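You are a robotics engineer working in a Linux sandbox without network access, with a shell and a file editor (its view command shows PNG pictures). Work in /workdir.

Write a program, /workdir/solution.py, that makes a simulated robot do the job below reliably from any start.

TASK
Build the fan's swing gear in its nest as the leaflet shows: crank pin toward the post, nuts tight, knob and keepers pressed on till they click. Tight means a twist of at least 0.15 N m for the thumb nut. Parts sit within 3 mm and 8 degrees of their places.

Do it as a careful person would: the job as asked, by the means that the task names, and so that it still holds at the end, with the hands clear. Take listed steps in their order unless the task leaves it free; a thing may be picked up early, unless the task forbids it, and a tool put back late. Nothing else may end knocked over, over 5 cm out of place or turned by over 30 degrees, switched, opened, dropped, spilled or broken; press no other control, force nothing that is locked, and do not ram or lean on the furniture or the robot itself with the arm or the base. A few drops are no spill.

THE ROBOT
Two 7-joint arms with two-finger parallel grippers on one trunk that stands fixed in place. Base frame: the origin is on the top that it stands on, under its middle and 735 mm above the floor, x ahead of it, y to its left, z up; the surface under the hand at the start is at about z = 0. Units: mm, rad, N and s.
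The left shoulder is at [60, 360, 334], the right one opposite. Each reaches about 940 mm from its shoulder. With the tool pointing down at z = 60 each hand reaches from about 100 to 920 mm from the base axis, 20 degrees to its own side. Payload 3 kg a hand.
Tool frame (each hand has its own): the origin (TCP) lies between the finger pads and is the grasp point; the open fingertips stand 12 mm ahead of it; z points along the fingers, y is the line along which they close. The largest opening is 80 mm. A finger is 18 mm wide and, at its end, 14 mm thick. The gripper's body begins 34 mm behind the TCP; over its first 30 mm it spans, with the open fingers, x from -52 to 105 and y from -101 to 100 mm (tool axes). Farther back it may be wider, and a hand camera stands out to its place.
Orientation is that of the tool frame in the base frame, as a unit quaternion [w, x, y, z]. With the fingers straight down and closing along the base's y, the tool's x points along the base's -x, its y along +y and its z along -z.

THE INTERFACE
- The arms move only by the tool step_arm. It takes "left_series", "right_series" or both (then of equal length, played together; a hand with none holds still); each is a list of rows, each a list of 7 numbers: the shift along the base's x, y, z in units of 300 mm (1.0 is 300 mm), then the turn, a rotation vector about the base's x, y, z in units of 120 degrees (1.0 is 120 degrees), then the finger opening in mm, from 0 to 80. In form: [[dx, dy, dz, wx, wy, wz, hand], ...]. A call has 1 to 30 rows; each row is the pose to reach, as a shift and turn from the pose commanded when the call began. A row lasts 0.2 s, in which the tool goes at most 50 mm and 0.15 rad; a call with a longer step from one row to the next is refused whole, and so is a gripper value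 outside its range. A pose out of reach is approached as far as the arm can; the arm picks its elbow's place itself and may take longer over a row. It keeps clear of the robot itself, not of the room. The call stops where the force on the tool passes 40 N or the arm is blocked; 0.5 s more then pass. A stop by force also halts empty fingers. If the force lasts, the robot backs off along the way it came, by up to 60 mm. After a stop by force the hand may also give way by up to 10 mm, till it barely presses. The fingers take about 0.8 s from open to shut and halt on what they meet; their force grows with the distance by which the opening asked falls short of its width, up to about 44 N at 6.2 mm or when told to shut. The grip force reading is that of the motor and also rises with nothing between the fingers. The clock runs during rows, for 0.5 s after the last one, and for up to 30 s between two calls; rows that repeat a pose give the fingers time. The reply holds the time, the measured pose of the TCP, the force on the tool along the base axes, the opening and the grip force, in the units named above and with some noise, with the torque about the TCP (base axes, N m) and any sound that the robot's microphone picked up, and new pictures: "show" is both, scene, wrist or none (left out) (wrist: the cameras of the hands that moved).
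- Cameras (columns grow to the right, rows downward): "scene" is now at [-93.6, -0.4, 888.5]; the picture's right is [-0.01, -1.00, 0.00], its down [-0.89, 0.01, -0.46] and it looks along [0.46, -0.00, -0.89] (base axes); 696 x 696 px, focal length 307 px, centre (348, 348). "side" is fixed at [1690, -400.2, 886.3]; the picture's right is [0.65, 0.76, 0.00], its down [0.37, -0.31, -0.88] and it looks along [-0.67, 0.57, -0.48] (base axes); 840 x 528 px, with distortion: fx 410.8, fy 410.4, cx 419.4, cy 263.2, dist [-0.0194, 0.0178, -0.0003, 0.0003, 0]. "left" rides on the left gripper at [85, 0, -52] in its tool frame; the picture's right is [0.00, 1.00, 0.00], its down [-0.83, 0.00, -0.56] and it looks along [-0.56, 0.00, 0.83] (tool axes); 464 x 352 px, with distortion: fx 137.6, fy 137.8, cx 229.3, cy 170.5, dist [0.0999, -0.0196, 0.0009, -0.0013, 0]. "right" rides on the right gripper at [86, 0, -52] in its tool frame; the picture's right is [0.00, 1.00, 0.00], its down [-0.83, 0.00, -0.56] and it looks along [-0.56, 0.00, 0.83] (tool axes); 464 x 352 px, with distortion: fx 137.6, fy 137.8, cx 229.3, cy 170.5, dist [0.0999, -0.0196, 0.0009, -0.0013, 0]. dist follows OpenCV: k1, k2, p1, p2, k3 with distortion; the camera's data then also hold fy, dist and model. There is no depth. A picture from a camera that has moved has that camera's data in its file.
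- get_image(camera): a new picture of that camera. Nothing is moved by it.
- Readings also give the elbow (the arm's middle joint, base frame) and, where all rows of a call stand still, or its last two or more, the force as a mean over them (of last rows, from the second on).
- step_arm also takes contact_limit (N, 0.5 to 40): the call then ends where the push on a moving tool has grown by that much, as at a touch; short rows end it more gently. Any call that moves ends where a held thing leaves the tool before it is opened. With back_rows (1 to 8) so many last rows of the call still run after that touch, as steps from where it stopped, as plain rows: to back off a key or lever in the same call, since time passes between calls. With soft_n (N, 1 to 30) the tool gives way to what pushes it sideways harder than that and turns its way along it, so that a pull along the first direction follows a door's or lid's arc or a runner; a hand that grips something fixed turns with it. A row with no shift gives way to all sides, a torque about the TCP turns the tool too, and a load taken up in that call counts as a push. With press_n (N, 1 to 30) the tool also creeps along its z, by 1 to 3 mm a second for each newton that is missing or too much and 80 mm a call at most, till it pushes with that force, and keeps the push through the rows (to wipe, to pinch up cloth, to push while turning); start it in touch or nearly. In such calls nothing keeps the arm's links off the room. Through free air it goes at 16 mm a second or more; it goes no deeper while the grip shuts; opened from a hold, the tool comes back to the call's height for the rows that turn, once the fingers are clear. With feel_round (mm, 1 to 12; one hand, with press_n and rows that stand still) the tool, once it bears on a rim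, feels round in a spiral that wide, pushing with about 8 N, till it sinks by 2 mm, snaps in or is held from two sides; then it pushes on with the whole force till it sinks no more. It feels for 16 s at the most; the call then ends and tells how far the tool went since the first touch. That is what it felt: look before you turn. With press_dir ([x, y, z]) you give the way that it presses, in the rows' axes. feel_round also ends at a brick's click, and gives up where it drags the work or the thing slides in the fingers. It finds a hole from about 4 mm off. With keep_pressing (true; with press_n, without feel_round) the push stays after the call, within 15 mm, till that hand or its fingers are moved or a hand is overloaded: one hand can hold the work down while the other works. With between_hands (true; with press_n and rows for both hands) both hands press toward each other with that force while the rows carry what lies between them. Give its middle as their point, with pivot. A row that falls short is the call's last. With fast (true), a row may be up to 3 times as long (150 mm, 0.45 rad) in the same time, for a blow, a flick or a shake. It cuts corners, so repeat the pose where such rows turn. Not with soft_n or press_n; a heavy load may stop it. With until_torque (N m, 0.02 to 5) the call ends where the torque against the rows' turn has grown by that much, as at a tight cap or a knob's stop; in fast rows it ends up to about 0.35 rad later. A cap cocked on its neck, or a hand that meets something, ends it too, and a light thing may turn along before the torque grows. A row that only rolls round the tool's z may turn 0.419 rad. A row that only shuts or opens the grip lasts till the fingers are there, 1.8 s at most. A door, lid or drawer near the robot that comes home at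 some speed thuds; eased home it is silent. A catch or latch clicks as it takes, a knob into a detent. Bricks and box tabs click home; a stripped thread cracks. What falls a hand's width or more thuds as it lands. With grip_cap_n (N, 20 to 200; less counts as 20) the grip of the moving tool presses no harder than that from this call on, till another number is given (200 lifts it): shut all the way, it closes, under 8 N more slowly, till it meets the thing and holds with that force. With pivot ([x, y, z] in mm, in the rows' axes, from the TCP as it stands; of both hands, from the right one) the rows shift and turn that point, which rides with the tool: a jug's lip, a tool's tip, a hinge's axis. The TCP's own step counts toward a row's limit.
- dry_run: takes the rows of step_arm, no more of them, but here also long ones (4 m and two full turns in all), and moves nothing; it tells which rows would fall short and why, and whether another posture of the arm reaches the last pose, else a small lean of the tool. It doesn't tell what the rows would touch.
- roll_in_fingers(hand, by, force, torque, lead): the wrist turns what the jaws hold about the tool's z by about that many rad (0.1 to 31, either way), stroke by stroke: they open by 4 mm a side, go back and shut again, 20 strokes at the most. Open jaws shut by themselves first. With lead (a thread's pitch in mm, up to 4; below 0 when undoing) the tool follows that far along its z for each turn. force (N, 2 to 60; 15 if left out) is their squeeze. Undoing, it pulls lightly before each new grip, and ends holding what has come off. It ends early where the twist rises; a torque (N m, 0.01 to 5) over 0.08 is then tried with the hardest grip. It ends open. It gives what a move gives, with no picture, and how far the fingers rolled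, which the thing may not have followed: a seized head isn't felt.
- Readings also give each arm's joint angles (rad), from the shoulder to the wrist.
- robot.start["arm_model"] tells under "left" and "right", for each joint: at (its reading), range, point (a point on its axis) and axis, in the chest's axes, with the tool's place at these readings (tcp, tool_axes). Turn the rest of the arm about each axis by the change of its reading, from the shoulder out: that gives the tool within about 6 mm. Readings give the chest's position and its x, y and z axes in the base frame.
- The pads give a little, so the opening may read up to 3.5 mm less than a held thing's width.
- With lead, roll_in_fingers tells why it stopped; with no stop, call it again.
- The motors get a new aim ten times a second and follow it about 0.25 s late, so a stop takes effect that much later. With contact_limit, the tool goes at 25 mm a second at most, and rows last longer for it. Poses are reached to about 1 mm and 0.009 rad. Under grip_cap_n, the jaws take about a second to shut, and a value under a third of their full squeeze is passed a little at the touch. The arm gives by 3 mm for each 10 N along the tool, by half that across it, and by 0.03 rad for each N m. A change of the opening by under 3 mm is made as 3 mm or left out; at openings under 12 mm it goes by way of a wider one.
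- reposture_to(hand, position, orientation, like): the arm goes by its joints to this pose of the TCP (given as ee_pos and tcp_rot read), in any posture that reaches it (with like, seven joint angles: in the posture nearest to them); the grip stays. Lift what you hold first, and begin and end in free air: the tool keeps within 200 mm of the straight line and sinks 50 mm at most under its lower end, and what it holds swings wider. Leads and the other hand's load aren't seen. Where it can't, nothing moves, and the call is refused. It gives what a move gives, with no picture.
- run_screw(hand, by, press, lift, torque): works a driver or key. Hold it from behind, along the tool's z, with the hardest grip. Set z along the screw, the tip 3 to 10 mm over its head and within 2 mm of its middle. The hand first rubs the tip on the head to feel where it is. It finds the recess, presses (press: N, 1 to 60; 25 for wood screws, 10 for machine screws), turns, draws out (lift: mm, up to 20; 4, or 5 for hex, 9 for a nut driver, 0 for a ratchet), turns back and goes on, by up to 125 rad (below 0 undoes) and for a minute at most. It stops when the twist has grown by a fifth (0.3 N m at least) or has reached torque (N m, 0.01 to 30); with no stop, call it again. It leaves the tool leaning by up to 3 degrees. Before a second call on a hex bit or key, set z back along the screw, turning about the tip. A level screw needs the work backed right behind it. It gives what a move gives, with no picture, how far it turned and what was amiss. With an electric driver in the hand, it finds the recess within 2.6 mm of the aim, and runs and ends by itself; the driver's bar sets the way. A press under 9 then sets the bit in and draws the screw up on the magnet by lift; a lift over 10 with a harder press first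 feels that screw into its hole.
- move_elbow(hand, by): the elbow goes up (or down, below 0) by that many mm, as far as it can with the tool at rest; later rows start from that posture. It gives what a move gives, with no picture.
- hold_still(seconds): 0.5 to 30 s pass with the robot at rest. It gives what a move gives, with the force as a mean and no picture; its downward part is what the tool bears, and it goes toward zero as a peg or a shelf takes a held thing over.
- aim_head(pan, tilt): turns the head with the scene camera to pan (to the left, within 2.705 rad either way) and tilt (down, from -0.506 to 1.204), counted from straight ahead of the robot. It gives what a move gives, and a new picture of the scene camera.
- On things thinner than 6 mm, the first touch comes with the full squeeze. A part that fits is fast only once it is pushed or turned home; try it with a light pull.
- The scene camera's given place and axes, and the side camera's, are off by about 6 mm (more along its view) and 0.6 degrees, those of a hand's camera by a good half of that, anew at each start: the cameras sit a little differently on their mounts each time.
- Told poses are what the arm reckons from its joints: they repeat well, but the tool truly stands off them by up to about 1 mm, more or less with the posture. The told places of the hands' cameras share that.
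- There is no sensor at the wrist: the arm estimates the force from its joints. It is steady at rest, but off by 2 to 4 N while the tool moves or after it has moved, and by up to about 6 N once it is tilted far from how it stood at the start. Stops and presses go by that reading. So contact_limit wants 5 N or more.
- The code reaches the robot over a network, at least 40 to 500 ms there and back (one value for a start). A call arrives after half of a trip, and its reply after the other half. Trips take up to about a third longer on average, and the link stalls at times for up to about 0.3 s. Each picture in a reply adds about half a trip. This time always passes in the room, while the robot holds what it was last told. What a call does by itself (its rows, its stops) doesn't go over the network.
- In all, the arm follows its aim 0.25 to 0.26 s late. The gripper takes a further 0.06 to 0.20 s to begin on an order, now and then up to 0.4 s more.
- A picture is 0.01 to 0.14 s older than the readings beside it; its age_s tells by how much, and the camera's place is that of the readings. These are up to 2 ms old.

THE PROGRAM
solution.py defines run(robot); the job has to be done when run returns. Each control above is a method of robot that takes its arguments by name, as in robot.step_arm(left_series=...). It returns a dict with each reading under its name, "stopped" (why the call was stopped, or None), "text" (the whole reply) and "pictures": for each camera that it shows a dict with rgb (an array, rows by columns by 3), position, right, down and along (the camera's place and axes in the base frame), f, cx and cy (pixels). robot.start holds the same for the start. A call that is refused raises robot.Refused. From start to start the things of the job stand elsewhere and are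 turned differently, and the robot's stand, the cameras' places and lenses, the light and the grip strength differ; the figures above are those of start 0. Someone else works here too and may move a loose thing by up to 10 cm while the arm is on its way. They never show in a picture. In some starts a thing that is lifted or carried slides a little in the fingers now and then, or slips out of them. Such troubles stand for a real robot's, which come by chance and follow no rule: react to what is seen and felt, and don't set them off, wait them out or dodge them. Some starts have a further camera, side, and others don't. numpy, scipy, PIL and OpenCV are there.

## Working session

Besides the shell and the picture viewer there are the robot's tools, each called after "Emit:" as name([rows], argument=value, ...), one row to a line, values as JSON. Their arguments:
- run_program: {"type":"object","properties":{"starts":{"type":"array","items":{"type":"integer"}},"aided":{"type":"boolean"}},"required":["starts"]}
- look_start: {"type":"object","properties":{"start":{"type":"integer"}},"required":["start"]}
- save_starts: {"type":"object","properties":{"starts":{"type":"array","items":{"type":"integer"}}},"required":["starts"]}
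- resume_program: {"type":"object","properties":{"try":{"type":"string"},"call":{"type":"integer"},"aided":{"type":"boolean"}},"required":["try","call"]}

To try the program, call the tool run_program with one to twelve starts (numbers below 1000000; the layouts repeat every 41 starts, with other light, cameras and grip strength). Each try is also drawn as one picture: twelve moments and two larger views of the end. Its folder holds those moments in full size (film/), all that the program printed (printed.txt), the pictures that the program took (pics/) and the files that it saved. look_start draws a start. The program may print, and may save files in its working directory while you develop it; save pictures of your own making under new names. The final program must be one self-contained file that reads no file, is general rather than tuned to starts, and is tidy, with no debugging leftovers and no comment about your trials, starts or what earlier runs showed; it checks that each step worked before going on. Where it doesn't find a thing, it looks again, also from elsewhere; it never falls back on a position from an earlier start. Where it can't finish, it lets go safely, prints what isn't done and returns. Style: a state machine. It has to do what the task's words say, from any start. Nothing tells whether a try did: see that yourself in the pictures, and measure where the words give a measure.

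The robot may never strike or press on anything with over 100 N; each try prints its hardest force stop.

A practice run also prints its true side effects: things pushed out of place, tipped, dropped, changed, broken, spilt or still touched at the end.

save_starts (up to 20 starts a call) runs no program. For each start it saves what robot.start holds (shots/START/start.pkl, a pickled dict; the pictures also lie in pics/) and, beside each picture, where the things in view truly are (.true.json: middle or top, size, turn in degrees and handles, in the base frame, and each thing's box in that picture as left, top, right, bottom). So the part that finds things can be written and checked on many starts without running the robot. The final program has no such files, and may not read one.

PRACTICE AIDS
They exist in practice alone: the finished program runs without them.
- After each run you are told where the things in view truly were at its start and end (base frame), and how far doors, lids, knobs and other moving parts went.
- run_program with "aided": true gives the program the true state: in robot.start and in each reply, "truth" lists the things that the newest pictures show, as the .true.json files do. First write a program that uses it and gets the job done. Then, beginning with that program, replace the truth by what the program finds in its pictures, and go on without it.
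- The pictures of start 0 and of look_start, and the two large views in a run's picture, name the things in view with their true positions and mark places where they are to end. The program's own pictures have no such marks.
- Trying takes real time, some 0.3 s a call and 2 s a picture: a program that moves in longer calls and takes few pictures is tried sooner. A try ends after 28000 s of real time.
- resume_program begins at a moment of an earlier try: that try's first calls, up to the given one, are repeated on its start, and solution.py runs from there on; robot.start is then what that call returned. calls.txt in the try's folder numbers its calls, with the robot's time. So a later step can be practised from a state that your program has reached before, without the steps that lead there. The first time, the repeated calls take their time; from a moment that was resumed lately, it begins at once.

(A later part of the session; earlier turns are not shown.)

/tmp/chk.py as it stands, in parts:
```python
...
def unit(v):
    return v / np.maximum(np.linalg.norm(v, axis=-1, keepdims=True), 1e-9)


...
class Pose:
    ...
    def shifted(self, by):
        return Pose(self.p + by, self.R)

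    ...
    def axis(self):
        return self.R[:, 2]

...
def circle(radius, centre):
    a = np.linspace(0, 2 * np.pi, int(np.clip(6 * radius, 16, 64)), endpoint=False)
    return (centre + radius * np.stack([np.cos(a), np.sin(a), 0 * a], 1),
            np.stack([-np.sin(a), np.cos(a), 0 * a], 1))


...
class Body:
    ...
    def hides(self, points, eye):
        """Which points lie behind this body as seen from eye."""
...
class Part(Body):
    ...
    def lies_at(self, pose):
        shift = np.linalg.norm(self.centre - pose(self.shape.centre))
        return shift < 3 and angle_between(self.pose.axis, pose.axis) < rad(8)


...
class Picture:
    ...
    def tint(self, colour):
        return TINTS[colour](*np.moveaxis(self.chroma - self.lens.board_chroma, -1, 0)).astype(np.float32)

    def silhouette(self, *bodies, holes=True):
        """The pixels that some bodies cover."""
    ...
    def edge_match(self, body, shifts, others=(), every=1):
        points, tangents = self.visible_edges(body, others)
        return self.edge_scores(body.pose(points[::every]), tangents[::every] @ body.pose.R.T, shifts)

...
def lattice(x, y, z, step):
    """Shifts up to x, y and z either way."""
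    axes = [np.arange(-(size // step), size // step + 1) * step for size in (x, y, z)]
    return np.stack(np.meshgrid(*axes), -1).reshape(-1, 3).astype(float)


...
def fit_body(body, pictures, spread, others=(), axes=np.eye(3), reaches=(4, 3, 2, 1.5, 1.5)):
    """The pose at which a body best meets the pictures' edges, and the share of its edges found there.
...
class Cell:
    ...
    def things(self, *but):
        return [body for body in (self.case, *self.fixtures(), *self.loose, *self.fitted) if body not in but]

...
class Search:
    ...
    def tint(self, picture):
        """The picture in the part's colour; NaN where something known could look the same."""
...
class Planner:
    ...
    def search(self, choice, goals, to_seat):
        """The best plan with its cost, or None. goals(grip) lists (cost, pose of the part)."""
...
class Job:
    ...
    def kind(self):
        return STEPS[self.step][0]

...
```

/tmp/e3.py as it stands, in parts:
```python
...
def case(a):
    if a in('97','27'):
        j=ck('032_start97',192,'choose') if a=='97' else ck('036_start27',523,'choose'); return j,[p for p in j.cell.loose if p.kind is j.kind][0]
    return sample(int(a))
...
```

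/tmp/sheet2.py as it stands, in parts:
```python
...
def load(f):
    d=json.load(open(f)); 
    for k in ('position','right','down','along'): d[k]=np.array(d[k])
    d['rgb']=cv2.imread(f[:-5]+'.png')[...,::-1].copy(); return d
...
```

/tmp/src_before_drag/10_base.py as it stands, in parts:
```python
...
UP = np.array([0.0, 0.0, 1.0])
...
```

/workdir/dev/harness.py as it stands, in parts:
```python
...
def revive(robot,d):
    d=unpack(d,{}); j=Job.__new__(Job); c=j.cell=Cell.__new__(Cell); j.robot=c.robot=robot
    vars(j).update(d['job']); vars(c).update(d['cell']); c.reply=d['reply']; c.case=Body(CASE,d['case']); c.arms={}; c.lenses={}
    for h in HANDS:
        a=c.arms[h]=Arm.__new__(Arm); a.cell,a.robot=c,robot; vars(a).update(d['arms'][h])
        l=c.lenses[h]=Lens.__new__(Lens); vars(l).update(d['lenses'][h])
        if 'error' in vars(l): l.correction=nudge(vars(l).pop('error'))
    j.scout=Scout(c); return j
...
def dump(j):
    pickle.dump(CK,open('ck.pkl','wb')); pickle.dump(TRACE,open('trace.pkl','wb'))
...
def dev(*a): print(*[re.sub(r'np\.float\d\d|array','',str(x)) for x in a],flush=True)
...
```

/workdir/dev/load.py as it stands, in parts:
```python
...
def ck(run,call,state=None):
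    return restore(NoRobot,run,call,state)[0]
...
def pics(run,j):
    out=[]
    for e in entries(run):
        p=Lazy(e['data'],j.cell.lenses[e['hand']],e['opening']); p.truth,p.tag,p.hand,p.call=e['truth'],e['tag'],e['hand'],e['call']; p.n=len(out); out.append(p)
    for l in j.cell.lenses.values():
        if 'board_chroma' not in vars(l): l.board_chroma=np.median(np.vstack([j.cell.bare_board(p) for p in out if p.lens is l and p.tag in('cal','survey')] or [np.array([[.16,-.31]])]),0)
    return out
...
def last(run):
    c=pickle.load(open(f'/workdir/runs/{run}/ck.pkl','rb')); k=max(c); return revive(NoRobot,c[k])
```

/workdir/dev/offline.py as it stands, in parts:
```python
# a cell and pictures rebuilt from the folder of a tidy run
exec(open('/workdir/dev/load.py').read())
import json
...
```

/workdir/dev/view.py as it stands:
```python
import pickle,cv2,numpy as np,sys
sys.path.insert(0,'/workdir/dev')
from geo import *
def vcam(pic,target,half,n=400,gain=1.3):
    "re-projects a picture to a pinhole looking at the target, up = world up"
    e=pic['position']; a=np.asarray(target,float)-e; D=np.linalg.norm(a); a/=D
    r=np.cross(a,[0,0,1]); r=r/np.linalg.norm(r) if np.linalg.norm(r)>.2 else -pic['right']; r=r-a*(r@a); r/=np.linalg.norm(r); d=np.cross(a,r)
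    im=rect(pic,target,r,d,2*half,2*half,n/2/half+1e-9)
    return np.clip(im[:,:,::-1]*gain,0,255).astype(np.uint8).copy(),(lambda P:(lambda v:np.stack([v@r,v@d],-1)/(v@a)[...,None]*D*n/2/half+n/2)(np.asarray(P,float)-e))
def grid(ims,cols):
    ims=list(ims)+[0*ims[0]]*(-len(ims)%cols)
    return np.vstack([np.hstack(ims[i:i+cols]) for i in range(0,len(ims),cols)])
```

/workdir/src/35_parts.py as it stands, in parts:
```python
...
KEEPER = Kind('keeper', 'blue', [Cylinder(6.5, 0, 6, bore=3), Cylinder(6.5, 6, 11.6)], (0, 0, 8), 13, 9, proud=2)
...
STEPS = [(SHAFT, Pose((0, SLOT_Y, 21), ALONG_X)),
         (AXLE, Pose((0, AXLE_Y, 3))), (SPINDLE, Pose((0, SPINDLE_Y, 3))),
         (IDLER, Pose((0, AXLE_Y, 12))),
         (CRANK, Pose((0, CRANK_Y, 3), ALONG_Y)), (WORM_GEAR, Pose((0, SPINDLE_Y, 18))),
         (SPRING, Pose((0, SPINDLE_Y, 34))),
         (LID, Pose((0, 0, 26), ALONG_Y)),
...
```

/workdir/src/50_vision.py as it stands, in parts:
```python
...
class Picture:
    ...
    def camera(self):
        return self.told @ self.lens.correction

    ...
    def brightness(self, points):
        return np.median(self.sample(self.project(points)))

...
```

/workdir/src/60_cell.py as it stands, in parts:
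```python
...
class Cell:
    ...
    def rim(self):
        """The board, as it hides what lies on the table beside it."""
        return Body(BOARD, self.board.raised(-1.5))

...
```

```bash
cd /workdir && python3 - <<'E'
import glob,re
import numpy as np
for f in sorted(glob.glob('runs/*/dev.txt')):
    L=open(f).read().split('\n'); ends=[]
    for i,l in enumerate(L):
        if l.startswith('    end '): ends.append(tuple(float(x) for x in l.split()[1:]))
        elif l.startswith('  fit ') and ends:
            if min(e[2] for e in ends)<0.88: print(f.split('/')[1],i,l[:90],ends)
            ends=[]
E
```

```text
029_start17 49   fit keeper [ 335.42 -404.59   19.74] [0. 0. 1.] 0 [1.69 0.77 0.67] [(([ 335., -405.,   1 [(1.0, 1.0, 1.05), (1.0, 0.62, 0.77), (1.0, 0.66, 0.96)]
029_start52 311   fit pull knob [ 299.92 -243.09   22.63] [-0.64 -0.76  0.  ] -130 [1.84 0.85 0.79] [(([ 3 [(-1.0, 0.63, 0.54)]
029_start52 315   fit pull knob [ 299.95 -243.06   22.68] [-0.63 -0.77  0.  ] -129 [1.67 0.78 0.69] [(([ 3 [(-1.0, 0.63, 0.54), (1.0, 0.47, 1.02)]
036_start27 54   fit pull knob [ 173.39 -321.56   10.55] [ 1.    0.03 -0.  ] 2 [2.02 0.84 0.9 ] [] [(-1.0, 0.61, 0.71)]
036_start27 57   fit pull knob [ 173.31 -321.49   10.58] [1.   0.03 0.  ] 92 [2.04 0.83 0.83] [] [(-1.0, 0.61, 0.67)]
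036_start27 347   fit pull knob [ 173.13 -321.11   10.83] [ 1.  0. -0.] 0 [2.02 0.85 0.85] [] [(-1.0, 0.59, 0.68)]
036_start27 350   fit pull knob [ 173.16 -321.24   10.89] [ 1.    0.03 -0.  ] 2 [1.87 0.84 0.82] [] [(-1.0, 0.61, 0.66)]
036_start27 363   fit pull knob [ 171.89 -319.09   10.72] [ 1.    0.03 -0.  ] 2 [1.95 0.83 0.9 ] [] [(-1.0, 0.61, 0.64)]
036_start27 366   fit pull knob [ 171.8  -319.19   10.62] [ 1.    0.03 -0.  ] 2 [1.85 0.84 0.83] [] [(-1.0, 0.61, 0.64)]
036_start27 379   fit pull knob [ 171.85 -319.3    10.65] [-1.   -0.04  0.  ] -178 [1.96 0.8  0.93] [] [(-1.0, 0.72, 0.53)]
036_start27 382   fit pull knob [ 171.82 -319.3    10.66] [-1.   -0.04  0.  ] -178 [1.99 0.8  0.9 ] [] [(-1.0, 0.72, 0.52)]
036_start27 395   fit pull knob [ 171.44 -319.17   10.35] [-1.   -0.04  0.  ] -88 [1.96 0.8  0.91] [] [(-1.0, 0.72, 0.57)]
036_start27 398   fit pull knob [ 171.39 -319.17   10.3 ] [-1.   -0.04  0.  ] -88 [1.99 0.8  0.89] [] [(-1.0, 0.72, 0.57)]
036_start27 411   fit pull knob [ 171.35 -319.17   10.78] [-1.   -0.04  0.  ] -177 [1.97 0.81 0.92] [] [(-1.0, 0.72, 0.51)]
036_start27 414   fit pull knob [ 171.21 -319.06   10.67] [-1.   -0.03  0.  ] -178 [1.92 0.79 0.86] [] [(-1.0, 0.72, 0.5)]
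036_start27 427   fit pull knob [ 169.43 -319.09   10.32] [-1.   -0.04 -0.  ] -88 [1.93 0.79 0.93] [] [(-1.0, 0.72, 0.52)]
036_start27 430   fit pull knob [ 169.33 -319.12   10.2 ] [-1.   -0.02  0.  ] -179 [1.96 0.79 0.78] [] [(-1.0, 0.72, 0.54)]
036_start27 443   fit pull knob [ 168.82 -319.33   10.13] [ 1.    0.01 -0.  ] 1 [1.75 0.75 0.86] [] [(-1.0, 0.72, 0.69)]
036_start27 446   fit pull knob [ 169.32 -319.25   10.48] [ 1.    0.02 -0.  ] 1 [1.86 0.77 0.88] [] [(-1.0, 0.72, 0.71)]
036_start27 459   fit pull knob [ 168.36 -319.21    9.74] [ 1.    0.02 -0.  ] 1 [1.72 0.75 0.8 ] [] [(-1.0, 0.73, 0.71)]
036_start27 462   fit pull knob [ 169.04 -319.18   10.35] [ 1.    0.05 -0.  ] 3 [1.85 0.77 0.84] [] [(-1.0, 0.73, 0.69)]
036_start27 475   fit pull knob [ 168.16 -319.13   10.36] [1. 0. 0.] 90 [1.72 0.74 0.85] [] [(-1.0, 0.73, 0.6)]
036_start27 478   fit pull knob [ 168.42 -319.13   10.5 ] [ 1.    0.01 -0.  ] 0 [1.85 0.78 0.87] [] [(-1.0, 0.73, 0.62)]
036_start27 488   fit pull knob [ 168.57 -319.36   10.7 ] [-1.   -0.01  0.  ] -179 [2.01 0.8  0.89] [] [(-1.0, 0.61, 0.59)]
036_start27 491   fit pull knob [ 168.63 -319.41   10.82] [-1.   -0.04  0.  ] -177 [1.99 0.81 0.81] [] [(-1.0, 0.62, 0.56)]
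036_start27 500   fit pull knob [ 168.7  -319.21   10.67] [1.   0.04 0.  ] -88 [2.05 0.83 0.91] [] [(-1.0, 0.62, 0.61)]
036_start27 503   fit pull knob [ 168.67 -319.24   10.71] [ 1.    0.04 -0.  ] -88 [2.04 0.82 0.84] [] [(-1.0, 0.62, 0.61)]
036_start27 512   fit pull knob [ 168.55 -319.23   10.72] [ 1.    0.02 -0.  ] 1 [2.05 0.83 0.91] [] [(-1.0, 0.61, 0.62)]
036_start27 515   fit pull knob [ 168.49 -319.27   10.69] [ 1.    0.02 -0.  ] 1 [2.04 0.83 0.82] [] [(-1.0, 0.61, 0.61)]
039_start27 11   fit pull knob [ 166.22 -264.04   10.58] [ 0.95  0.3  -0.  ] 18 [1.85 0.82 0.87] [] [(-1.0, 0.7, 0.68)]
039_start27 14   fit pull knob [ 166.   -264.17   10.39] [0.95 0.31 0.  ] -72 [1.91 0.83 0.95] [] [(-1.0, 0.7, 0.66)]
039_start27 31   fit pull knob [ 402.7  -188.02   22.3 ] [ 0.  0. -1.] 180 [2.16 0.82 0.86] [] [(-1.0, 0.98, 0.11), (-1.0, 0.56, 0.41)]
039_start27 36   fit pull knob [ 402.79 -187.99   22.34] [ 0. -0. -1.] -180 [1.99 0.76 0.81] [] [(-1.0, 0.98, 0.12), (-1.0, 0.56, 0.41), (-1.0, 0.62, 0.18)]
040_start448 34   fit keeper [ 336.27 -375.47    7.64] [-0.02  1.    0.  ] 83 [1.62 0.85 0.65] [] [(1.0, 0.63, 0.74)]
040_start448 345   fit keeper [ 347.74 -375.81    6.61] [0.11 0.99 0.  ] 82 [1.54 0.75 0.66] [] [(1.0, 0.6, 0.69)]
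```

```bash
cd /workdir && cat src/50_vision.py | sed -n 1,140p; cat > /tmp/k7.py <<'E'
exec(open('/workdir/dev/load.py').read())
def report(run,call,state,kind,near=None):
    j=ck(run,call,state); P=pics(run,j)
    for part in [p for p in j.cell.loose if p.kind is kind]:
        print(run,call,part.centre,part.pose.axis)
        for p in P:
            if p.call>call or p.call<call-14: continue
            for z,side in ((0,-1),(kind.height,1)):
                end,eye=part.pose([z*UP]),p.camera.p
                facing=side*part.pose.axis@unit(eye-end[0])
                if facing>0.3 and np.linalg.norm(eye-end[0])<140 and not j.cell.rim().hides(end,eye)[0]:
                    b=[p.brightness(part.pose(circle(r,z*UP)[0])) for r in (0.5,1.2,2,3,3.5,4,4.5,5,5.5,6)]
                    print('  ',p.n,side,round(facing,2),np.round(b),np.round(b[1]/np.array(b[4:]),2))
ck_=pickle.load(open('/workdir/runs/040_start448/ck.pkl','rb'))
print([k for k in ck_ if k[2]=='choose'])
report('040_start448',545,'choose',KEEPER)
E
python3 /tmp/k7.py
```

```text
# ---------------------------------------------------------------- pictures

def nudge(x):
    """A small change of pose from a shift in mm and a turn in rad."""
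    return Pose(x[:3], rot_vec(x[3:6]))


def camera_pose(data):
    axes = np.stack([data['right'], data['down'], data['along']], 1)
    return Pose(data['position'], Rotation.from_matrix(axes).as_matrix())


def ramp(x, low, high):
    return np.clip((x - low) / (high - low), 0, 1)


# How much a pixel has of a colour, from its log(red / green) and log(blue / green) less those of the board.
TINTS = {'grey': lambda r, b: ramp(0.35 * b - r, 0, 0.2) * ramp(0.35 * b - r, 0.5, 0.36),
         'red': lambda r, b: ramp(r + 0.25 * b, 0.25, 0.55),
         'green': lambda r, b: ramp(-r, 0.2, 0.5) * ramp(b, 0.35, 0.15),
         'blue': lambda r, b: ramp(b, 0.35, 0.6),
         'brass': lambda r, b: ramp(-b, 0.15, 0.55) * ramp(r, -0.25, -0.05)}


class Lens:
    """A hand camera: where it is told to sit on the tool, and the correction found for that."""

    def __init__(self, data, tool):
        self.on_tool = tool.inv() @ camera_pose(data)
        self.correction = Pose()
        self.board_chroma = np.zeros(2)


class Picture:
    """A hand camera's picture, with the tool pose and the opening at which it was taken."""

    def __init__(self, data, lens, opening):
        self.data, self.lens, self.opening = data, lens, opening
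        self.rgb = np.asarray(data['rgb'], np.float32)
        self.told = camera_pose(data)
        self.tool = self.told @ lens.on_tool.inv()

    @property
    def camera(self):
        return self.told @ self.lens.correction

    def pixels(self, seen):
        """Pixels of points in the camera's frame."""
        data = self.data
        depth = np.maximum(seen[..., 2], 1e-3)
        x, y = np.clip(seen[..., 0] / depth, -2, 2), np.clip(seen[..., 1] / depth, -2, 2)
        k1, k2, p1, p2, k3 = data.get('dist', np.zeros(5))
        r2 = np.minimum(x * x + y * y, 4.5)
        radial = 1 + r2 * (k1 + r2 * (k2 + r2 * k3))
        u = x * radial + 2 * p1 * x * y + p2 * (r2 + 2 * x * x)
        v = y * radial + p1 * (r2 + 2 * y * y) + 2 * p2 * x * y
        return np.stack([data['cx'] + data['f'] * u, data['cy'] + data.get('fy', data['f']) * v], -1)

    def project(self, points):
        return self.pixels(self.camera.inv()(points))

    def cast(self, pixels, height):
        """The points at a height that the pixels look at."""
        data, camera = self.data, self.camera
        matrix = np.array([[data['f'], 0, data['cx']], [0, data.get('fy', data['f']), data['cy']], [0, 0, 1]])
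        flat = cv2.undistortPoints(np.reshape(pixels, (-1, 1, 2)).astype(float), matrix, vec(*data['dist']))[:, 0]
        rays = np.c_[flat, np.ones(len(flat))] @ camera.R.T
        return camera.p + rays * (height - camera.p[2]) / np.minimum(rays[:, 2:], -0.02)

    def sample(self, pixels, image=None):
        image = self.rgb if image is None else image
        flat = pixels.reshape(-1, pixels.shape[-2], 2).astype(np.float32)
        values = cv2.remap(image, flat, None, cv2.INTER_CUBIC, borderMode=cv2.BORDER_REPLICATE)
        return values.reshape(pixels.shape[:-1] + image.shape[2:])

    def brightness(self, points):
        return np.median(self.sample(self.project(points)))

    @cached_property
    def usable(self):
        """The pixels that show neither the gripper nor the picture's rim."""
        mask = np.zeros(self.rgb.shape[:2], np.uint8)
        for box in hand_solids(self.opening)[3:]:
            hull = cv2.convexHull(self.project(self.tool(box.grid(8))).round().astype(np.int32))
            cv2.fillConvexPoly(mask, hull, 1)
        mask[int(self.project(self.tool((20, 0, -34)))[1]) - 4:] = 1
        mask[[0, -1]] = mask[:, [0, -1]] = 1
        return cv2.dilate(mask, np.ones((5, 5), np.uint8)) == 0

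    def indices(self, pixels):
        rows, columns = self.rgb.shape[:2]
        whole = np.clip(pixels, 0, (columns - 1, rows - 1)).round().astype(int)
        return whole[..., 1], whole[..., 0]

    def shows(self, pixels):
        return self.usable[self.indices(pixels)]

    @cached_property
    def chroma(self):
        logs = np.log(cv2.GaussianBlur(self.rgb, (0, 0), 0.6) + 4)
        return logs[..., ::2] - logs[..., 1:2]

    def tint(self, colour):
        return TINTS[colour](*np.moveaxis(self.chroma - self.lens.board_chroma, -1, 0)).astype(np.float32)

    def silhouette(self, *bodies, holes=True):
        """The pixels that some bodies cover."""
        mask = np.zeros(self.rgb.shape[:2], np.uint8)
        for body in bodies:
            to_camera = self.camera.inv() @ body.pose
            for solid in body.shape.solids:
                openings = peepholes(solid, to_camera.inv().p) if holes else ()
                loops = [to_camera(loop) for loop in (solid.hull, *openings)]
                loops = [self.pixels(loop[loop[:, 2] > 2]) for loop in loops]
                cv2.fillPoly(mask, [cv2.convexHull(np.int32(8 * loop)) for loop in loops if len(loop)], 1, shift=3)
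        return mask

    def shadow_of(self, bodies):
        """The pixels in which large bodies hide the table."""
        rows, columns = self.rgb.shape[:2]
        ground = self.cast(np.mgrid[2:rows:4, 2:columns:4][::-1].transpose(1, 2, 0), 0.0)
        hidden = np.any([body.hides(ground, self.camera.p) for body in bodies], 0)
        coarse = np.uint8(hidden).reshape(-1, (columns + 1) // 4)
        return cv2.resize(coarse, (columns, rows), interpolation=cv2.INTER_NEAREST)

    def visible_edges(self, body, others=()):
        """Points and tangents, in the body's frame, of the edges that this picture shows of it."""
        eye = self.camera.p
        points, tangents = body.shape.edges(body.pose.inv()(eye))
        world = body.pose(points)
        keep = self.shows(self.project(world))
        for blocker in (body, *others):
            keep[keep] = ~blocker.hides(world[keep], eye)
        return points[keep], tangents[keep]

    @cached_property
    def edge_maps(self):
        """For eight directions, how clearly an edge runs that way at or next to each pixel."""
[(145, 0, 'choose'), (172, 1, 'choose'), (195, 2, 'choose'), (218, 3, 'choose'), (242, 4, 'choose'), (267, 5, 'choose'), (290, 6, 'choose'), (315, 7, 'choose'), (340, 8, 'choose'), (377, 9, 'choose'), (434, 10, 'choose'), (454, 11, 'choose'), (496, 12, 'choose'), (523, 13, 'choose'), (545, 13, 'choose'), (573, 13, 'choose'), (624, 14, 'choose')]
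040_start448 545 [ 347.74 -375.81    6.63] [0.11 0.99 0.  ]
   118 -1 0.6 [19. 19. 19. 19. 22. 28. 27. 27. 25. 26.] [0.83 0.67 0.67 0.69 0.73 0.71]
```

```bash
cd /workdir && grep -n 'step 5 ' -A8 runs/040_start414/dev.txt | cut -c1-200 | sed -n 1,140p; for f in runs/0{36,40}_*/dev.txt; do awk '/^\[/{s=$0} /near seat/{n=$0; gsub(/\[[^]]*\]/,"",n); split(n,a," "); match(s,/step [0-9]+/); print substr(s,RSTART,RLENGTH), a[3]}' $f; done | sort -k2,2n -k3,3n | awk '{k=$2; v[k]=v[k]" "$3} END{for(k=0;k<14;k++) print k, v[k]}'
```

```text
202:[340] t=794 cpu=239 pic=81 step 5 worm gear: choose
203-  plan 2.35 True risk 0.5 right [424.27 153.33  34.59] yaw 20 lean 0 -> [310.27 132.35  52.59] yaw 90 lean 0
204:[340] t=794 cpu=242 pic=81 step 5 worm gear: approach
205-  near [0.59 0.39 0.01] [0. 0. 0.] 0.82 [424.87 153.72  19.9 ] []
206:[345] t=810 cpu=242 pic=82 step 5 worm gear: grip
207-  width 13.7 [-0.1 -1.   0. ] [-0.37 -0.22  0.3 ]
208-  in hand TRUE []
209:[348] t=813 cpu=242 pic=83 step 5 worm gear: carry
210:[351] t=819 cpu=242 pic=83 step 5 worm gear: align
211-  in hand TRUE []
212-  case [-0.04 -0.37  0.07] 0.74 error [ -0.11  -0.38 -56.25] [-0.33  0.04  0.28]
213:[352] t=819 cpu=242 pic=84 step 5 worm gear: insert
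214-  short by 0.46 [0.08 0.4 ] [0.1 0.4 1.3]
215:[353] t=827 cpu=242 pic=84 step 5 worm gear: release
216:[354] t=828 cpu=242 pic=84 step 5 worm gear: verify
217-  near seat [ 0.57 -0.3   0.66] [0.42 0.55 0.  ] 0.26 TRUE []
218-  near seat [ 0.55 -0.27  0.69] [ 0.56  0.36 -0.  ] 0.27 TRUE []
219-Step 6: the worm gear is not in its seat
220:[368] t=850 cpu=243 pic=87 step 5 worm gear: survey
221-  sighting worm gear [318.27 135.6   17.09] 0.66
222-  inspect worm gear [313.66 134.06  17.09] 0.52
223-  inspect worm gear [313.66 132.53  31.09] 0.46
224-  fit worm gear [310.72 131.9   38.64] [0. 0. 1.] 0 [0.63 0.64 0.3 ] []
225-  inspect worm gear [310.58 135.6   31.09] 0.48
226-  fit worm gear [310.48 131.97  38.31] [ 0. -0.  1.] 0 [0.69 0.6  0.39] []
227:[431] t=984 cpu=263 pic=109 step 5 worm gear: verify
228-  near seat [ 0.09 -0.59  1.34] [-0.41  0.36  0.  ] 0.56 TRUE []
229:[439] t=998 cpu=263 pic=111 step 5 worm gear: next_step
230-[439] t=998 cpu=263 pic=111 step 6 clutch spring: choose
231-  plan 2.12 True risk 0.3 left [ 151.68 -163.04   26.09] yaw -70 lean 0 -> [310.27 132.35  60.09] yaw -90 lean 0
232-[439] t=998 cpu=268 pic=111 step 6 clutch spring: approach
233-  near [-0.06 -0.71  0.02] [0. 0. 0.] 0.71 [ 151.61 -163.74   16.96] []
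234-[445] t=1016 cpu=268 pic=112 step 6 clutch spring: grip
235-  width 11.7 [ 0.8 -0.6  2.6] [ 0.39  0.14 -0.21]
236-  in hand TRUE []
237-[448] t=1020 cpu=268 pic=113 step 6 clutch spring: carry
0  0.48 0.49 0.53 0.53 0.56 0.57 0.57 0.58 0.59 0.59 0.6 0.6 0.6 0.62 0.62 0.62 0.62 0.63 0.64 0.65
1  0.84 0.85 0.89 0.89 0.9 0.9 0.9 0.9 0.93 0.93 0.93 0.94 0.95 0.95 0.95 0.97 0.97 0.98 0.98 1.0
2  0.28 0.34 0.35 0.4 0.41 0.44 0.45 0.45 0.46 0.46 0.5 0.51 0.51 0.55 0.55 0.56 0.57 0.59 0.59 0.59 0.6
3  0.54 0.55 0.56 0.57 0.58 0.61 0.61 0.63 0.63 0.63 0.63 0.64 0.64 0.65 0.66 0.67 0.67 0.67 0.68 0.74
4  0.54 0.56 0.58 0.62 0.66 0.67 0.67 0.7 0.71 0.72 0.72 0.72 0.73 0.73 0.73 0.73 0.74 0.75 0.76 0.77
5  0.26 0.27 0.31 0.31 0.33 0.33 0.34 0.34 0.35 0.36 0.37 0.39 0.4 0.4 0.41 0.43 0.43 0.43 0.44 0.44 0.48 0.51 0.56
6  0.6 0.62 0.62 0.64 0.64 0.65 0.65 0.69 0.7 0.7 0.7 0.71 0.71 0.71 0.73 0.74 0.74 0.77 0.79 0.83
7  0.75 0.77 0.79 0.79 0.8 0.83 0.83 0.84 0.84 0.84 0.84 0.85 0.85 0.85 0.85 0.86 0.86 0.86 0.87 0.87
8  0.63 0.76 0.76 0.77 0.78 0.78 0.78 0.79 0.8 0.8 0.82 0.83 0.84 0.84 0.86 0.86 0.88 0.89 0.9 0.9
9  0.75 0.78 0.79 0.81 0.83 0.84 0.84 0.85 0.85 0.86 0.87 0.87 0.87 0.87 0.87 0.89 0.9 0.9 0.91 0.92
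10  0.53 0.73 0.78 0.79 0.79 0.8 0.81 0.82 0.82 0.83 0.84 0.84 0.84 0.85 0.85 0.85 0.86 0.86 0.86 0.88
11  0.58 0.69 0.85 0.86 0.86 0.87 0.88 0.88 0.88 0.89 0.89 0.89 0.89 0.9 0.92 0.92 0.94 0.94 0.97
12  0.64 0.65 0.66 0.72 0.81 0.82 0.82 0.82 0.82 0.84 0.84 0.85 0.85 0.86 0.87 0.88 0.88 0.88 0.88 0.9 0.95
13  0.58 0.68 0.79 0.8 0.8 0.81 0.81 0.83 0.83 0.84 0.84 0.84 0.85 0.85 0.86 0.86 0.89 0.89 0.9 0.9 0.9 0.91 0.94
```

```bash
cd /workdir && cat > /tmp/k8.py <<'E'
exec(open('/workdir/dev/load.py').read())
import os
def support(j,part,pictures):
    others=j.cell.things(part)
    shifts, spread = lattice(3, 3, 8, 1) + 4 * UP, (1, 1, 1, 0.03, 0.03, 0.03 * (part.kind.fits is not None))
    shift = shifts[sum(picture.edge_match(part, shifts, others, 2) for picture in pictures).argmax()]
    fits = [fit_body(Part(part.kind, pose), pictures, spread, others, reaches=(2.5, 2, 1.5, 1.5)) for pose in (part.pose, part.pose.shifted(shift))]
    pose, s = fits[int(fits[1][1] > fits[0][1] + 0.03)]
    return round(s,2), Part(part.kind,pose).lies_at(part.pose)
for d in sorted(glob.glob('/workdir/runs/0[34][60]_*/ck.pkl')):
    run=d.split('/')[-2]
    if run[:3] not in('036','040'): continue
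    C=pickle.load(open(d,'rb')); out=[]
    for seen,asked in ((1,2),(2,5),(5,6),(0,1),(2,3)):
        k=[k for k in C if k[1]==seen and k[2]=='next_step'][0]
        j=revive(NoRobot,C[k]); P=[p for p in pics(run,j) if p.tag==f'{seen} verify'][-2:]
        kind,seat=STEPS[asked]
        out.append((kind.name,*support(j,Part(kind,j.cell.case.pose@seat),P)))
    print(run,out,flush=True)
E
python3 /tmp/k8.py 2>&1 | sed 's/np.float64//g; s/np\.//g'
```

```text
036_start20 [('clutch spindle', 0.29, False_), ('worm gear', 0.16, False_), ('clutch spring', 0.35, True_), ('idler axle', 0.3, False_), ('idler gear', 0.09, True_)]
036_start21 [('clutch spindle', 0.27, False_), ('worm gear', 0.16, True_), ('clutch spring', 0.43, False_), ('idler axle', 0.37, False_), ('idler gear', 0.14, False_)]
036_start22 [('clutch spindle', 0.28, False_), ('worm gear', 0.14, True_), ('clutch spring', 0.33, True_), ('idler axle', 0.28, False_), ('idler gear', 0.15, False_)]
036_start23 [('clutch spindle', 0.27, True_), ('worm gear', 0.16, False_), ('clutch spring', 0.36, False_), ('idler axle', 0.27, False_), ('idler gear', 0.12, False_)]
036_start24 [('clutch spindle', 0.2, True_), ('worm gear', 0.23, False_), ('clutch spring', 0.42, True_), ('idler axle', 0.33, True_), ('idler gear', 0.15, False_)]
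036_start25 [('clutch spindle', 0.26, False_), ('worm gear', 0.22, False_), ('clutch spring', 0.37, False_), ('idler axle', 0.28, False_), ('idler gear', 0.15, False_)]
036_start26 [('clutch spindle', 0.27, False_), ('worm gear', 0.22, False_), ('clutch spring', 0.33, True_), ('idler axle', 0.14, True_), ('idler gear', 0.1, True_)]
036_start27 [('clutch spindle', 0.23, False_), ('worm gear', 0.13, True_), ('clutch spring', 0.38, False_), ('idler axle', 0.25, False_), ('idler gear', 0.12, False_)]
036_start28 [('clutch spindle', 0.26, False_), ('worm gear', 0.1, True_), ('clutch spring', 0.39, False_), ('idler axle', 0.14, True_), ('idler gear', 0.1, False_)]
036_start29 [('clutch spindle', 0.22, True_), ('worm gear', 0.22, False_), ('clutch spring', 0.38, False_), ('idler axle', 0.3, True_), ('idler gear', 0.15, False_)]
040_start410 [('clutch spindle', 0.2, False_), ('worm gear', 0.16, False_), ('clutch spring', 0.21, True_), ('idler axle', 0.21, True_), ('idler gear', 0.07, True_)]
040_start411 [('clutch spindle', 0.24, True_), ('worm gear', 0.18, True_), ('clutch spring', 0.33, True_), ('idler axle', 0.27, False_), ('idler gear', 0.1, True_)]
040_start412 [('clutch spindle', 0.25, False_), ('worm gear', 0.24, False_), ('clutch spring', 0.35, True_), ('idler axle', 0.29, False_), ('idler gear', 0.14, False_)]
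040_start413 [('clutch spindle', 0.17, True_), ('worm gear', 0.13, True_), ('clutch spring', 0.38, False_), ('idler axle', 0.22, True_), ('idler gear', 0.07, True_)]
040_start414 [('clutch spindle', 0.14, True_), ('worm gear', 0.13, False_), ('clutch spring', 0.36, True_), ('idler axle', 0.21, False_), ('idler gear', 0.11, False_)]
040_start415 [('clutch spindle', 0.23, True_), ('worm gear', 0.28, False_), ('clutch spring', 0.37, False_), ('idler axle', 0.31, False_), ('idler gear', 0.09, False_)]
040_start416 [('clutch spindle', 0.14, False_), ('worm gear', 0.22, False_), ('clutch spring', 0.48, False_), ('idler axle', 0.23, False_), ('idler gear', 0.14, False_)]
040_start417 [('clutch spindle', 0.22, True_), ('worm gear', 0.23, False_), ('clutch spring', 0.28, True_), ('idler axle', 0.2, True_), ('idler gear', 0.12, True_)]
040_start418 [('clutch spindle', 0.3, False_), ('worm gear', 0.22, False_), ('clutch spring', 0.31, False_), ('idler axle', 0.23, False_), ('idler gear', 0.14, False_)]
040_start448 [('clutch spindle', 0.23, False_), ('worm gear', 0.1, True_), ('clutch spring', 0.37, False_), ('idler axle', 0.28, False_), ('idler gear', 0.06, True_)]
```

```bash
cd /workdir && sed -i 's/for seen,asked in .*/for seen,asked in ((1,0),(3,4),(6,7),(7,8),(7,9),(9,10),(10,11),(10,12),(10,13)):/; s/out.append((kind.name,\*/out.append((asked,*/' /tmp/k8.py && sed -i 's/^        kind,seat=STEPS\[asked\]/        kind,seat=STEPS[asked]\n        if asked==0: j.cell.fitted=[]; P=[p for p in pics(run,j) if p.tag.endswith("calibrate")][1:3]/' /tmp/k8.py && python3 /tmp/k8.py 2>&1 | sed 's/np.float64//g; s/np\.//g; s/False_/-/g; s/True_/T/g'
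```

```text
036_start20 [(0, 0.33, T), (4, 0.15, -), (7, 0.23, -), (8, 0.3, -), (9, 0.37, -), (10, 0.38, -), (11, 0.22, -), (12, 0.39, -), (13, 0.49, -)]
036_start21 [(0, 0.36, T), (4, 0.19, -), (7, 0.27, -), (8, 0.34, -), (9, 0.37, T), (10, 0.34, -), (11, 0.19, -), (12, 0.4, -), (13, 0.51, -)]
036_start22 [(0, 0.36, T), (4, 0.11, T), (7, 0.28, T), (8, 0.33, -), (9, 0.44, -), (10, 0.36, -), (11, 0.21, -), (12, 0.42, T), (13, 0.43, -)]
036_start23 [(0, 0.35, -), (4, 0.18, -), (7, 0.34, -), (8, 0.25, -), (9, 0.34, T), (10, 0.31, -), (11, 0.25, -), (12, 0.33, T), (13, 0.47, -)]
036_start24 [(0, 0.37, T), (4, 0.15, -), (7, 0.28, T), (8, 0.25, -), (9, 0.4, T), (10, 0.34, -), (11, 0.2, -), (12, 0.4, -), (13, 0.48, -)]
036_start25 [(0, 0.36, T), (4, 0.14, -), (7, 0.27, T), (8, 0.27, -), (9, 0.38, -), (10, 0.28, -), (11, 0.26, -), (12, 0.39, -), (13, 0.41, -)]
036_start26 [(0, 0.39, T), (4, 0.15, T), (7, 0.28, -), (8, 0.35, -), (9, 0.41, T), (10, 0.28, -), (11, 0.22, -), (12, 0.47, -), (13, 0.4, T)]
036_start27 [(0, 0.3, T), (4, 0.16, -), (7, 0.23, T), (8, 0.18, -), (9, 0.37, -), (10, 0.28, -), (11, 0.13, -), (12, 0.41, -), (13, 0.45, -)]
036_start28 [(0, 0.32, -), (4, 0.13, T), (7, 0.25, -), (8, 0.2, -), (9, 0.35, -), (10, 0.28, -), (11, 0.25, -), (12, 0.39, T), (13, 0.36, -)]
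036_start29 [(0, 0.34, -), (4, 0.2, -), (7, 0.2, -), (8, 0.3, -), (9, 0.41, T), (10, 0.35, -), (11, 0.13, -), (12, 0.42, -), (13, 0.47, -)]
040_start410 [(0, 0.3, -), (4, 0.18, -), (7, 0.23, T), (8, 0.31, -), (9, 0.34, T), (10, 0.33, -), (11, 0.27, -), (12, 0.43, -), (13, 0.32, -)]
040_start411 [(0, 0.3, T), (4, 0.19, -), (7, 0.38, -), (8, 0.3, -), (9, 0.4, T), (10, 0.32, -), (11, 0.28, -), (12, 0.46, -), (13, 0.48, -)]
040_start412 [(0, 0.35, -), (4, 0.18, -), (7, 0.24, -), (8, 0.29, -), (9, 0.34, T), (10, 0.26, -), (11, 0.24, -), (12, 0.4, T), (13, 0.43, -)]
040_start413 [(0, 0.35, -), (4, 0.17, -), (7, 0.25, T), (8, 0.22, -), (9, 0.35, T), (10, 0.26, -), (11, 0.27, -), (12, 0.45, -), (13, 0.44, -)]
040_start414 [(0, 0.35, -), (4, 0.17, -), (7, 0.31, -), (8, 0.25, -), (9, 0.41, T), (10, 0.21, -), (11, 0.16, -), (12, 0.38, T), (13, 0.49, -)]
040_start415 [(0, 0.33, T), (4, 0.17, -), (7, 0.29, -), (8, 0.29, -), (9, 0.41, T), (10, 0.29, -), (11, 0.27, -), (12, 0.43, -), (13, 0.45, -)]
040_start416 [(0, 0.32, -), (4, 0.16, -), (7, 0.28, T), (8, 0.25, -), (9, 0.36, T), (10, 0.27, -), (11, 0.27, -), (12, 0.38, T), (13, 0.46, -)]
040_start417 [(0, 0.34, T), (4, 0.17, -), (7, 0.31, T), (8, 0.27, T), (9, 0.37, T), (10, 0.33, -), (11, 0.25, -), (12, 0.38, T), (13, 0.48, -)]
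040_start418 [(0, 0.39, T), (4, 0.17, -), (7, 0.21, T), (8, 0.27, -), (9, 0.34, T), (10, 0.34, -), (11, 0.24, -), (12, 0.44, -), (13, 0.46, -)]
040_start448 [(0, 0.32, -), (4, 0.17, -), (7, 0.24, -), (8, 0.24, -), (9, 0.38, T), (10, 0.26, -), (11, 0.27, -), (12, 0.37, -), (13, 0.3, -)]
```

```bash
cd /workdir && cat > /tmp/k9.py <<'E'
exec(open('/workdir/dev/load.py').read())
from multiprocessing import Pool
def support(j,part,pictures):
    others=j.cell.things(part)
    shifts, spread = lattice(3, 3, 8, 1) + 4 * UP, (1, 1, 1, 0.03, 0.03, 0.03 * (part.kind.fits is not None))
    shift = shifts[sum(picture.edge_match(part, shifts, others, 2) for picture in pictures).argmax()]
    fits = [fit_body(Part(part.kind, pose), pictures, spread, others, reaches=(2.5, 2, 1.5, 1.5)) for pose in (part.pose, part.pose.shifted(shift))]
    pose, s = fits[int(fits[1][1] > fits[0][1] + 0.03)]
    f=Part(part.kind,pose)
    t=np.mean([p.tint(part.kind.colour)[p.silhouette(f)>0].mean() for p in pictures])
    return round(float(s),2), round(float(t),2), bool(f.lies_at(part.pose))
def one(run):
    C=pickle.load(open(f'/workdir/runs/{run}/ck.pkl','rb')); out=[]; P=None
    for step in range(14):
        ks=[k for k in C if k[1]==step and k[2]=='next_step']
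        if not ks: continue
        try: j=revive(NoRobot,C[ks[0]])
        except Exception as e: return []
        P=P or pics(run,j)
        Q=[p for p in P if p.tag==f'{step} verify'][-2:]
        if len(Q)<2: continue
        out.append((step,'present',run,*support(j,j.cell.fitted[-1],Q)))
        for asked in {1:(2,),0:(1,),2:(3,5),3:(4,),5:(6,),6:(7,),7:(8,9),9:(10,),10:(11,12,13)}.get(step,()):
            kind,seat=STEPS[asked]
            out.append((asked,'absent',run,*support(j,Part(kind,j.cell.case.pose@seat),Q)))
    return out
if __name__=='__main__':
    runs=[d.split('/')[-2] for d in sorted(glob.glob('/workdir/runs/*/log.pkl')) if int(d.split('/')[-2][:3])>=27]
    def safe(r):
        try: return one(r)
        except Exception as e: print(r,repr(e)); return []
    R=sum([safe(r) for r in runs],[]); pickle.dump(R,open('/tmp/k9.pkl','wb'))
    for step in range(14):
        for w in('present','absent'):
            A=[r for r in R if r[:2]==(step,w)]
            if A:
                s=np.sort([r[3] for r in A]); t=np.sort([r[4] for r in A])
                print(step,STEPS[step][0].name,w,len(A),'support',s[:4] if w=='present' else s[-4:],'tint',t[:4] if w=='present' else t[-4:])
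E
nproc; time python3 /tmp/k9.py
```

```text
2
029_start44 FileNotFoundError(2, 'No such file or directory')
032_start100 FileNotFoundError(2, 'No such file or directory')
032_start88 FileNotFoundError(2, 'No such file or directory')
032_start98 FileNotFoundError(2, 'No such file or directory')
0 worm shaft present 44 support [0.41 0.48 0.49 0.53] tint [0.89 0.9  0.91 0.91]
1 idler axle present 43 support [0.84 0.84 0.85 0.86] tint [0.25 0.27 0.28 0.28]
1 idler axle absent 44 support [0.37 0.37 0.37 0.39] tint [0. 0. 0. 0.]
2 clutch spindle present 40 support [0.35 0.38 0.38 0.4 ] tint [0.87 0.88 0.89 0.89]
2 clutch spindle absent 43 support [0.3  0.32 0.33 0.39] tint [0.93 0.93 0.93 0.95]
3 idler gear present 38 support [0.53 0.54 0.55 0.55] tint [0.73 0.74 0.75 0.76]
3 idler gear absent 40 support [0.15 0.15 0.16 0.18] tint [0. 0. 0. 0.]
4 crank gear present 38 support [0.54 0.56 0.58 0.62] tint [0.89 0.89 0.89 0.9 ]
4 crank gear absent 38 support [0.2  0.2  0.2  0.21] tint [0.81 0.81 0.82 0.82]
5 worm gear present 37 support [0.31 0.31 0.31 0.31] tint [0.8  0.8  0.81 0.81]
5 worm gear absent 40 support [0.24 0.25 0.27 0.28] tint [0. 0. 0. 0.]
6 clutch spring present 37 support [0.57 0.6  0.6  0.61] tint [0.74 0.75 0.76 0.77]
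6 clutch spring absent 37 support [0.45 0.46 0.47 0.48] tint [0.65 0.67 0.68 0.68]
7 lid present 38 support [0.32 0.74 0.75 0.77] tint [0.73 0.87 0.87 0.87]
7 lid absent 37 support [0.34 0.36 0.36 0.38] tint [0.61 0.61 0.62 0.63]
8 thumb nut present 38 support [0.63 0.65 0.66 0.73] tint [0.87 0.88 0.88 0.88]
8 thumb nut absent 38 support [0.34 0.35 0.43 0.85] tint [0.  0.  0.  0.8]
9 thumb nut present 36 support [0.75 0.75 0.77 0.78] tint [0.6  0.62 0.62 0.62]
9 thumb nut absent 38 support [0.44 0.47 0.49 0.51] tint [0. 0. 0. 0.]
10 link present 36 support [0.51 0.53 0.7  0.72] tint [0.88 0.88 0.89 0.89]
10 link absent 36 support [0.36 0.36 0.38 0.39] tint [nan nan nan nan]
11 pull knob present 35 support [0.58 0.69 0.69 0.69] tint [0.99 0.99 0.99 0.99]
11 pull knob absent 36 support [0.27 0.27 0.28 0.29] tint [nan nan nan nan]
12 keeper present 34 support [0.64 0.65 0.66 0.68] tint [0.91 0.92 0.93 0.94]
12 keeper absent 36 support [0.47 0.47 0.48 0.5 ] tint [0. 0. 0. 0.]
13 keeper present 33 support [0.58 0.61 0.62 0.68] tint [0.92 0.93 0.93 0.93]
13 keeper absent 36 support [0.49 0.5  0.51 0.51] tint [0. 0. 0. 0.]/tmp/k9.py:10: RuntimeWarning: Mean of empty slice.
  t=np.mean([p.tint(part.kind.colour)[p.silhouette(f)>0].mean() for p in pictures])
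numpy/_core/_methods.py:144: RuntimeWarning: invalid value encountered in divide
  ret = ret.dtype.type(ret / rcount)

real	2m24.875s
user	2m21.965s
sys	0m1.548s
```

```bash
cd /workdir && python3 - <<'E'
import pickle
R=pickle.load(open('/tmp/k9.pkl','rb'))
for r in R:
    if r[1]=='present' and (r[0] in(0,) and r[3]<0.5 or r[0] in (7,10) and r[3]<0.6): print(r)
    if r[1]=='absent' and (r[0]==2 and r[3]>0.3 or r[0]==8 and r[3]>0.6): print(r)
E
```

```text
(2, 'absent', '027_start1', 0.32, 0.86, False)
(7, 'present', '028_start15', 0.32, 0.73, True)
(8, 'absent', '028_start15', 0.85, 0.8, True)
(2, 'absent', '029_start13', 0.39, 0.85, False)
(2, 'absent', '029_start42', 0.33, 0.86, False)
(0, 'present', '032_start86', 0.41, 0.92, True)
(10, 'present', '032_start94', 0.51, 0.93, True)
(0, 'present', '036_start28', 0.49, 0.92, True)
(10, 'present', '036_start28', 0.53, 0.94, True)
(0, 'present', '040_start417', 0.48, 0.9, True)
```

```bash
cd /workdir && python3 - <<'E'
import glob,re
import numpy as np
for f in sorted(glob.glob('runs/*/dev.txt')):
    s=''
    for l in open(f):
        if l.startswith('['): s=l.strip()
        elif l.startswith('  near seat'):
            m=re.match(r'  near seat \[(.*?)\] \[(.*?)\] (\S+)',l)
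            d=np.array(m[1].split(),float); sup=float(m[3]); step=int(re.search(r'step (\d+)',s)[1])
            if np.linalg.norm(d)>2.5 or sup<{2:.33,5:.28,6:.55}.get(step,.5): print(f.split('/')[1],s[s.index('step'):],d,m[2],sup, l[l.index('TRUE'):].strip()[:70])
E
```

```text
024_start6 step 0 worm shaft: verify [ 0.98 -0.72 -0.77] -0.06  0.95  0.   0.49 TRUE [(([ 0.13, -0.73, -0.44]), (-90.0, 2))]
024_start6 step 6 clutch spring: verify [1.12 0.58 0.4 ]  0.98 -0.34 -0.   0.54 TRUE [(([0.68, 0.38, 0.21]), (-106.0, 0))]
026_start16 step 6 clutch spring: verify [ 0.1   0.09 -0.06] -0.45  0.59  0.   0.54 TRUE [(([0.09, 0.16, 0.19]), (144.0, 0))]
026_start6 step 0 worm shaft: verify [ 1.04 -0.62 -0.76] -0.03  0.47 -0.   0.47 TRUE [(([ 0.36, -0.54, -0.74]), (-90.0, 0))]
026_start6 step 4 crank gear: verify [ 0.39  0.23 -1.13]  1.09  0.86 -0.75 0.49 TRUE [(([-0.25, -0.48, -0.29]), (-90.0, 0))]
026_start6 step 6 clutch spring: verify [2.2  1.07 0.59] -0.61  0.2   0.   0.59 TRUE [(([ 1.64,  0.26, -0.3 ]), (-117.0, 0))]
027_start5 step 2 clutch spindle: verify [-1.89  0.4   4.94] 0.97 0.34 0.   0.22 TRUE [(([-12.75, -27.  , -16.68]), (167.0, 95))]
027_start5 step 2 clutch spindle: verify [-2.85 -1.58  3.91] -0.19 -2.17 -0.   0.24 TRUE [(([-12.75, -27.  , -16.68]), (167.0, 95))]
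027_start5 step 2 clutch spindle: verify [-2.13 -3.26  3.6 ] -0.31  0.4  -0.   0.26 TRUE [(([-12.75, -27.  , -16.68]), (167.0, 95))]
027_start5 step 2 clutch spindle: verify [-0.01  0.08 -4.06]  0.24  0.55 -0.   0.21 TRUE [(([-12.75, -27.  , -16.68]), (167.0, 95))]
027_start7 step 2 clutch spindle: verify [0.95 0.03 2.37] -1.49  0.1   0.   0.45 TRUE [(([ 0.42, -0.68,  2.1 ]), (-13.0, 0))]
028_start11 step 10 link: verify [0.75 0.9  0.31]  0.29 -0.16 -0.26 0.2 TRUE [(([ -25.43, -142.12,  -43.84]), (-91.0, 0))]
028_start11 step 10 link: verify [0.34 3.54 6.69] -0.16 -0.34 -0.53 0.26 TRUE [(([ -25.43, -142.12,  -43.84]), (-91.0, 0))]
028_start11 step 10 link: verify [-0.03  3.28 -4.5 ] -0.83 -0.43  1.12 0.22 TRUE [(([ -25.43, -142.12,  -43.84]), (-91.0, 0))]
028_start11 step 10 link: verify [-0.23  2.75 -4.89] 0.56 0.05 0.23 0.2 TRUE [(([ -25.43, -142.12,  -43.84]), (-91.0, 0))]
028_start11 step 10 link: verify [ 0.03  0.49 -0.2 ] -0.59  0.17  1.25 0.18 TRUE [(([ -25.43, -142.12,  -43.84]), (-91.0, 0))]
028_start11 step 10 link: verify [ 0.01  0.25 -0.27] -0.26  0.37  1.11 0.19 TRUE [(([ -25.43, -142.12,  -43.84]), (-91.0, 0))]
028_start15 step 7 lid: verify [ 1.22 -1.58 -4.08] -1.16 -1.58 -0.36 0.31 TRUE []
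028_start15 step 7 lid: verify [ 0.23 -2.09 -2.1 ] -2.43  0.17  0.13 0.32 TRUE []
028_start15 step 7 lid: verify [ 0.75 -0.49  1.11] -1.25 -1.14  0.02 0.33 TRUE [(([ 50.99, -68.76, -11.67]), (-39.0, 14))]
028_start8 step 5 worm gear: verify [-3.31 -3.33 12.27]  0.29 -1.16  0.   0.1 TRUE [(([169.56,   3.07, -23.12]), (175.0, 40))]
028_start8 step 5 worm gear: verify [-3.35 -3.22 12.13] -0.04 -1.29  0.   0.11 TRUE [(([169.56,   3.07, -23.12]), (175.0, 40))]
028_start8 step 5 worm gear: verify [ 3.16 -0.86 11.01]  0.   0.4 -0.  0.09 TRUE [(([169.56,   3.07, -23.12]), (175.0, 40))]
028_start8 step 5 worm gear: verify [ 2.96 -1.17 10.75] -0.34  0.53 -0.   0.11 TRUE [(([169.56,   3.07, -23.12]), (175.0, 40))]
028_start8 step 5 worm gear: verify [ 2.26 -1.8  10.19] -0.12  0.72  0.   0.1 TRUE [(([169.56,   3.07, -23.12]), (175.0, 40))]
028_start8 step 5 worm gear: verify [ 2.16 -1.77 10.29] -0.55  1.3  -0.   0.11 TRUE [(([169.56,   3.07, -23.12]), (175.0, 40))]
028_start8 step 10 link: verify [-0.53  0.12  0.43]  0.75 -0.87 -1.19 0.2 TRUE [(([ -25.21, -140.43,  -43.12]), (-90.0, 0))]
028_start8 step 10 link: verify [-0.7   0.71  0.  ] 2.13 0.79 1.06 0.24 TRUE [(([ -25.21, -140.43,  -43.12]), (-90.0, 0))]
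028_start8 step 10 link: verify [0.1  0.03 0.24]  0.35 -0.33 -2.66 0.23 TRUE [(([ -25.21, -140.43,  -43.12]), (-90.0, 0))]
028_start8 step 10 link: verify [-0.41  0.29  0.21] 1.19 0.26 0.4  0.22 TRUE [(([ -25.21, -140.43,  -43.12]), (-90.0, 0))]
028_start8 step 10 link: verify [ 2.75  0.16 -3.76] -0.    0.02  0.55 0.19 TRUE [(([ -25.21, -140.43,  -43.12]), (-90.0, 0))]
028_start8 step 10 link: verify [ 2.78  0.35 -3.64]  0.13 -0.06 -0.23 0.17 TRUE [(([ -25.21, -140.43,  -43.12]), (-90.0, 0))]
029_start10 step 4 crank gear: verify [ 1.69 -1.95 -0.34] 1.08 3.26 0.16 0.71 TRUE [(([ 2.19, -1.07,  0.41]), (-87.0, 4))]
029_start10 step 5 worm gear: verify [ 0.16 -0.95  0.77] -0.16 -0.23 -0.   0.24 TRUE [(([-0.2 , -1.28,  0.64]), (-87.0, 0))]
029_start46 step 9 thumb nut: verify [ 0.56  0.39 -2.81]  0.51 -0.99 -0.   0.8 TRUE [(([81.96, -0.63, -0.43]), (24.0, 0)), (([0.96, 0.37, 0.57]), (-1
029_start46 step 9 thumb nut: verify [-1.29  0.31 -2.68]  0.22 -0.63 -0.   0.83 TRUE [(([80.96, -0.63, -0.43]), (26.0, 0)), (([-1.04,  0.37,  0.57]), 
029_start46 step 9 thumb nut: verify [ 0.25  0.14 -2.89]  0.02 -0.77 -0.   0.81 TRUE [(([81.96,  0.37, -0.43]), (29.0, 0)), (([-0.04,  0.37,  0.57]), 
029_start46 step 9 thumb nut: verify [ 0.57  0.03 -2.59]  0.05 -0.74 -0.   0.8 TRUE [(([81.96,  0.37, -0.43]), (33.0, 0)), (([-0.04,  0.37,  0.57]), 
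032_start86 step 0 worm shaft: verify [ 1.21 -0.05  0.13]  0.04 -0.53 -0.   0.41 TRUE [(([ 0.5 , -0.34, -0.25]), (-90.0, 20))]
036_start25 step 6 clutch spring: verify [0.33 1.05 2.65] 0.53 0.33 0.   0.65 TRUE []
036_start26 step 6 clutch spring: verify [1.47 2.5  0.01] -0.02  1.22  0.   0.7 TRUE []
036_start28 step 0 worm shaft: verify [ 1.01 -0.29  0.29] -0.    0.09 -0.   0.49 TRUE []
040_start412 step 5 worm gear: verify [0.57 1.54 2.53] -0.06  0.1  -0.   0.41 TRUE []
040_start412 step 5 worm gear: verify [0.47 1.37 2.42]  0.03 -0.57 -0.   0.48 TRUE []
040_start414 step 2 clutch spindle: verify [-0.32 -0.27  0.17] -0.   0.6 -0.  0.28 TRUE []
040_start414 step 5 worm gear: verify [ 0.57 -0.3   0.66] 0.42 0.55 0.   0.26 TRUE []
040_start414 step 5 worm gear: verify [ 0.55 -0.27  0.69]  0.56  0.36 -0.   0.27 TRUE []
040_start417 step 0 worm shaft: verify [-0.05 -1.17 -0.35] 0.04 0.53 0.   0.48 TRUE []
```

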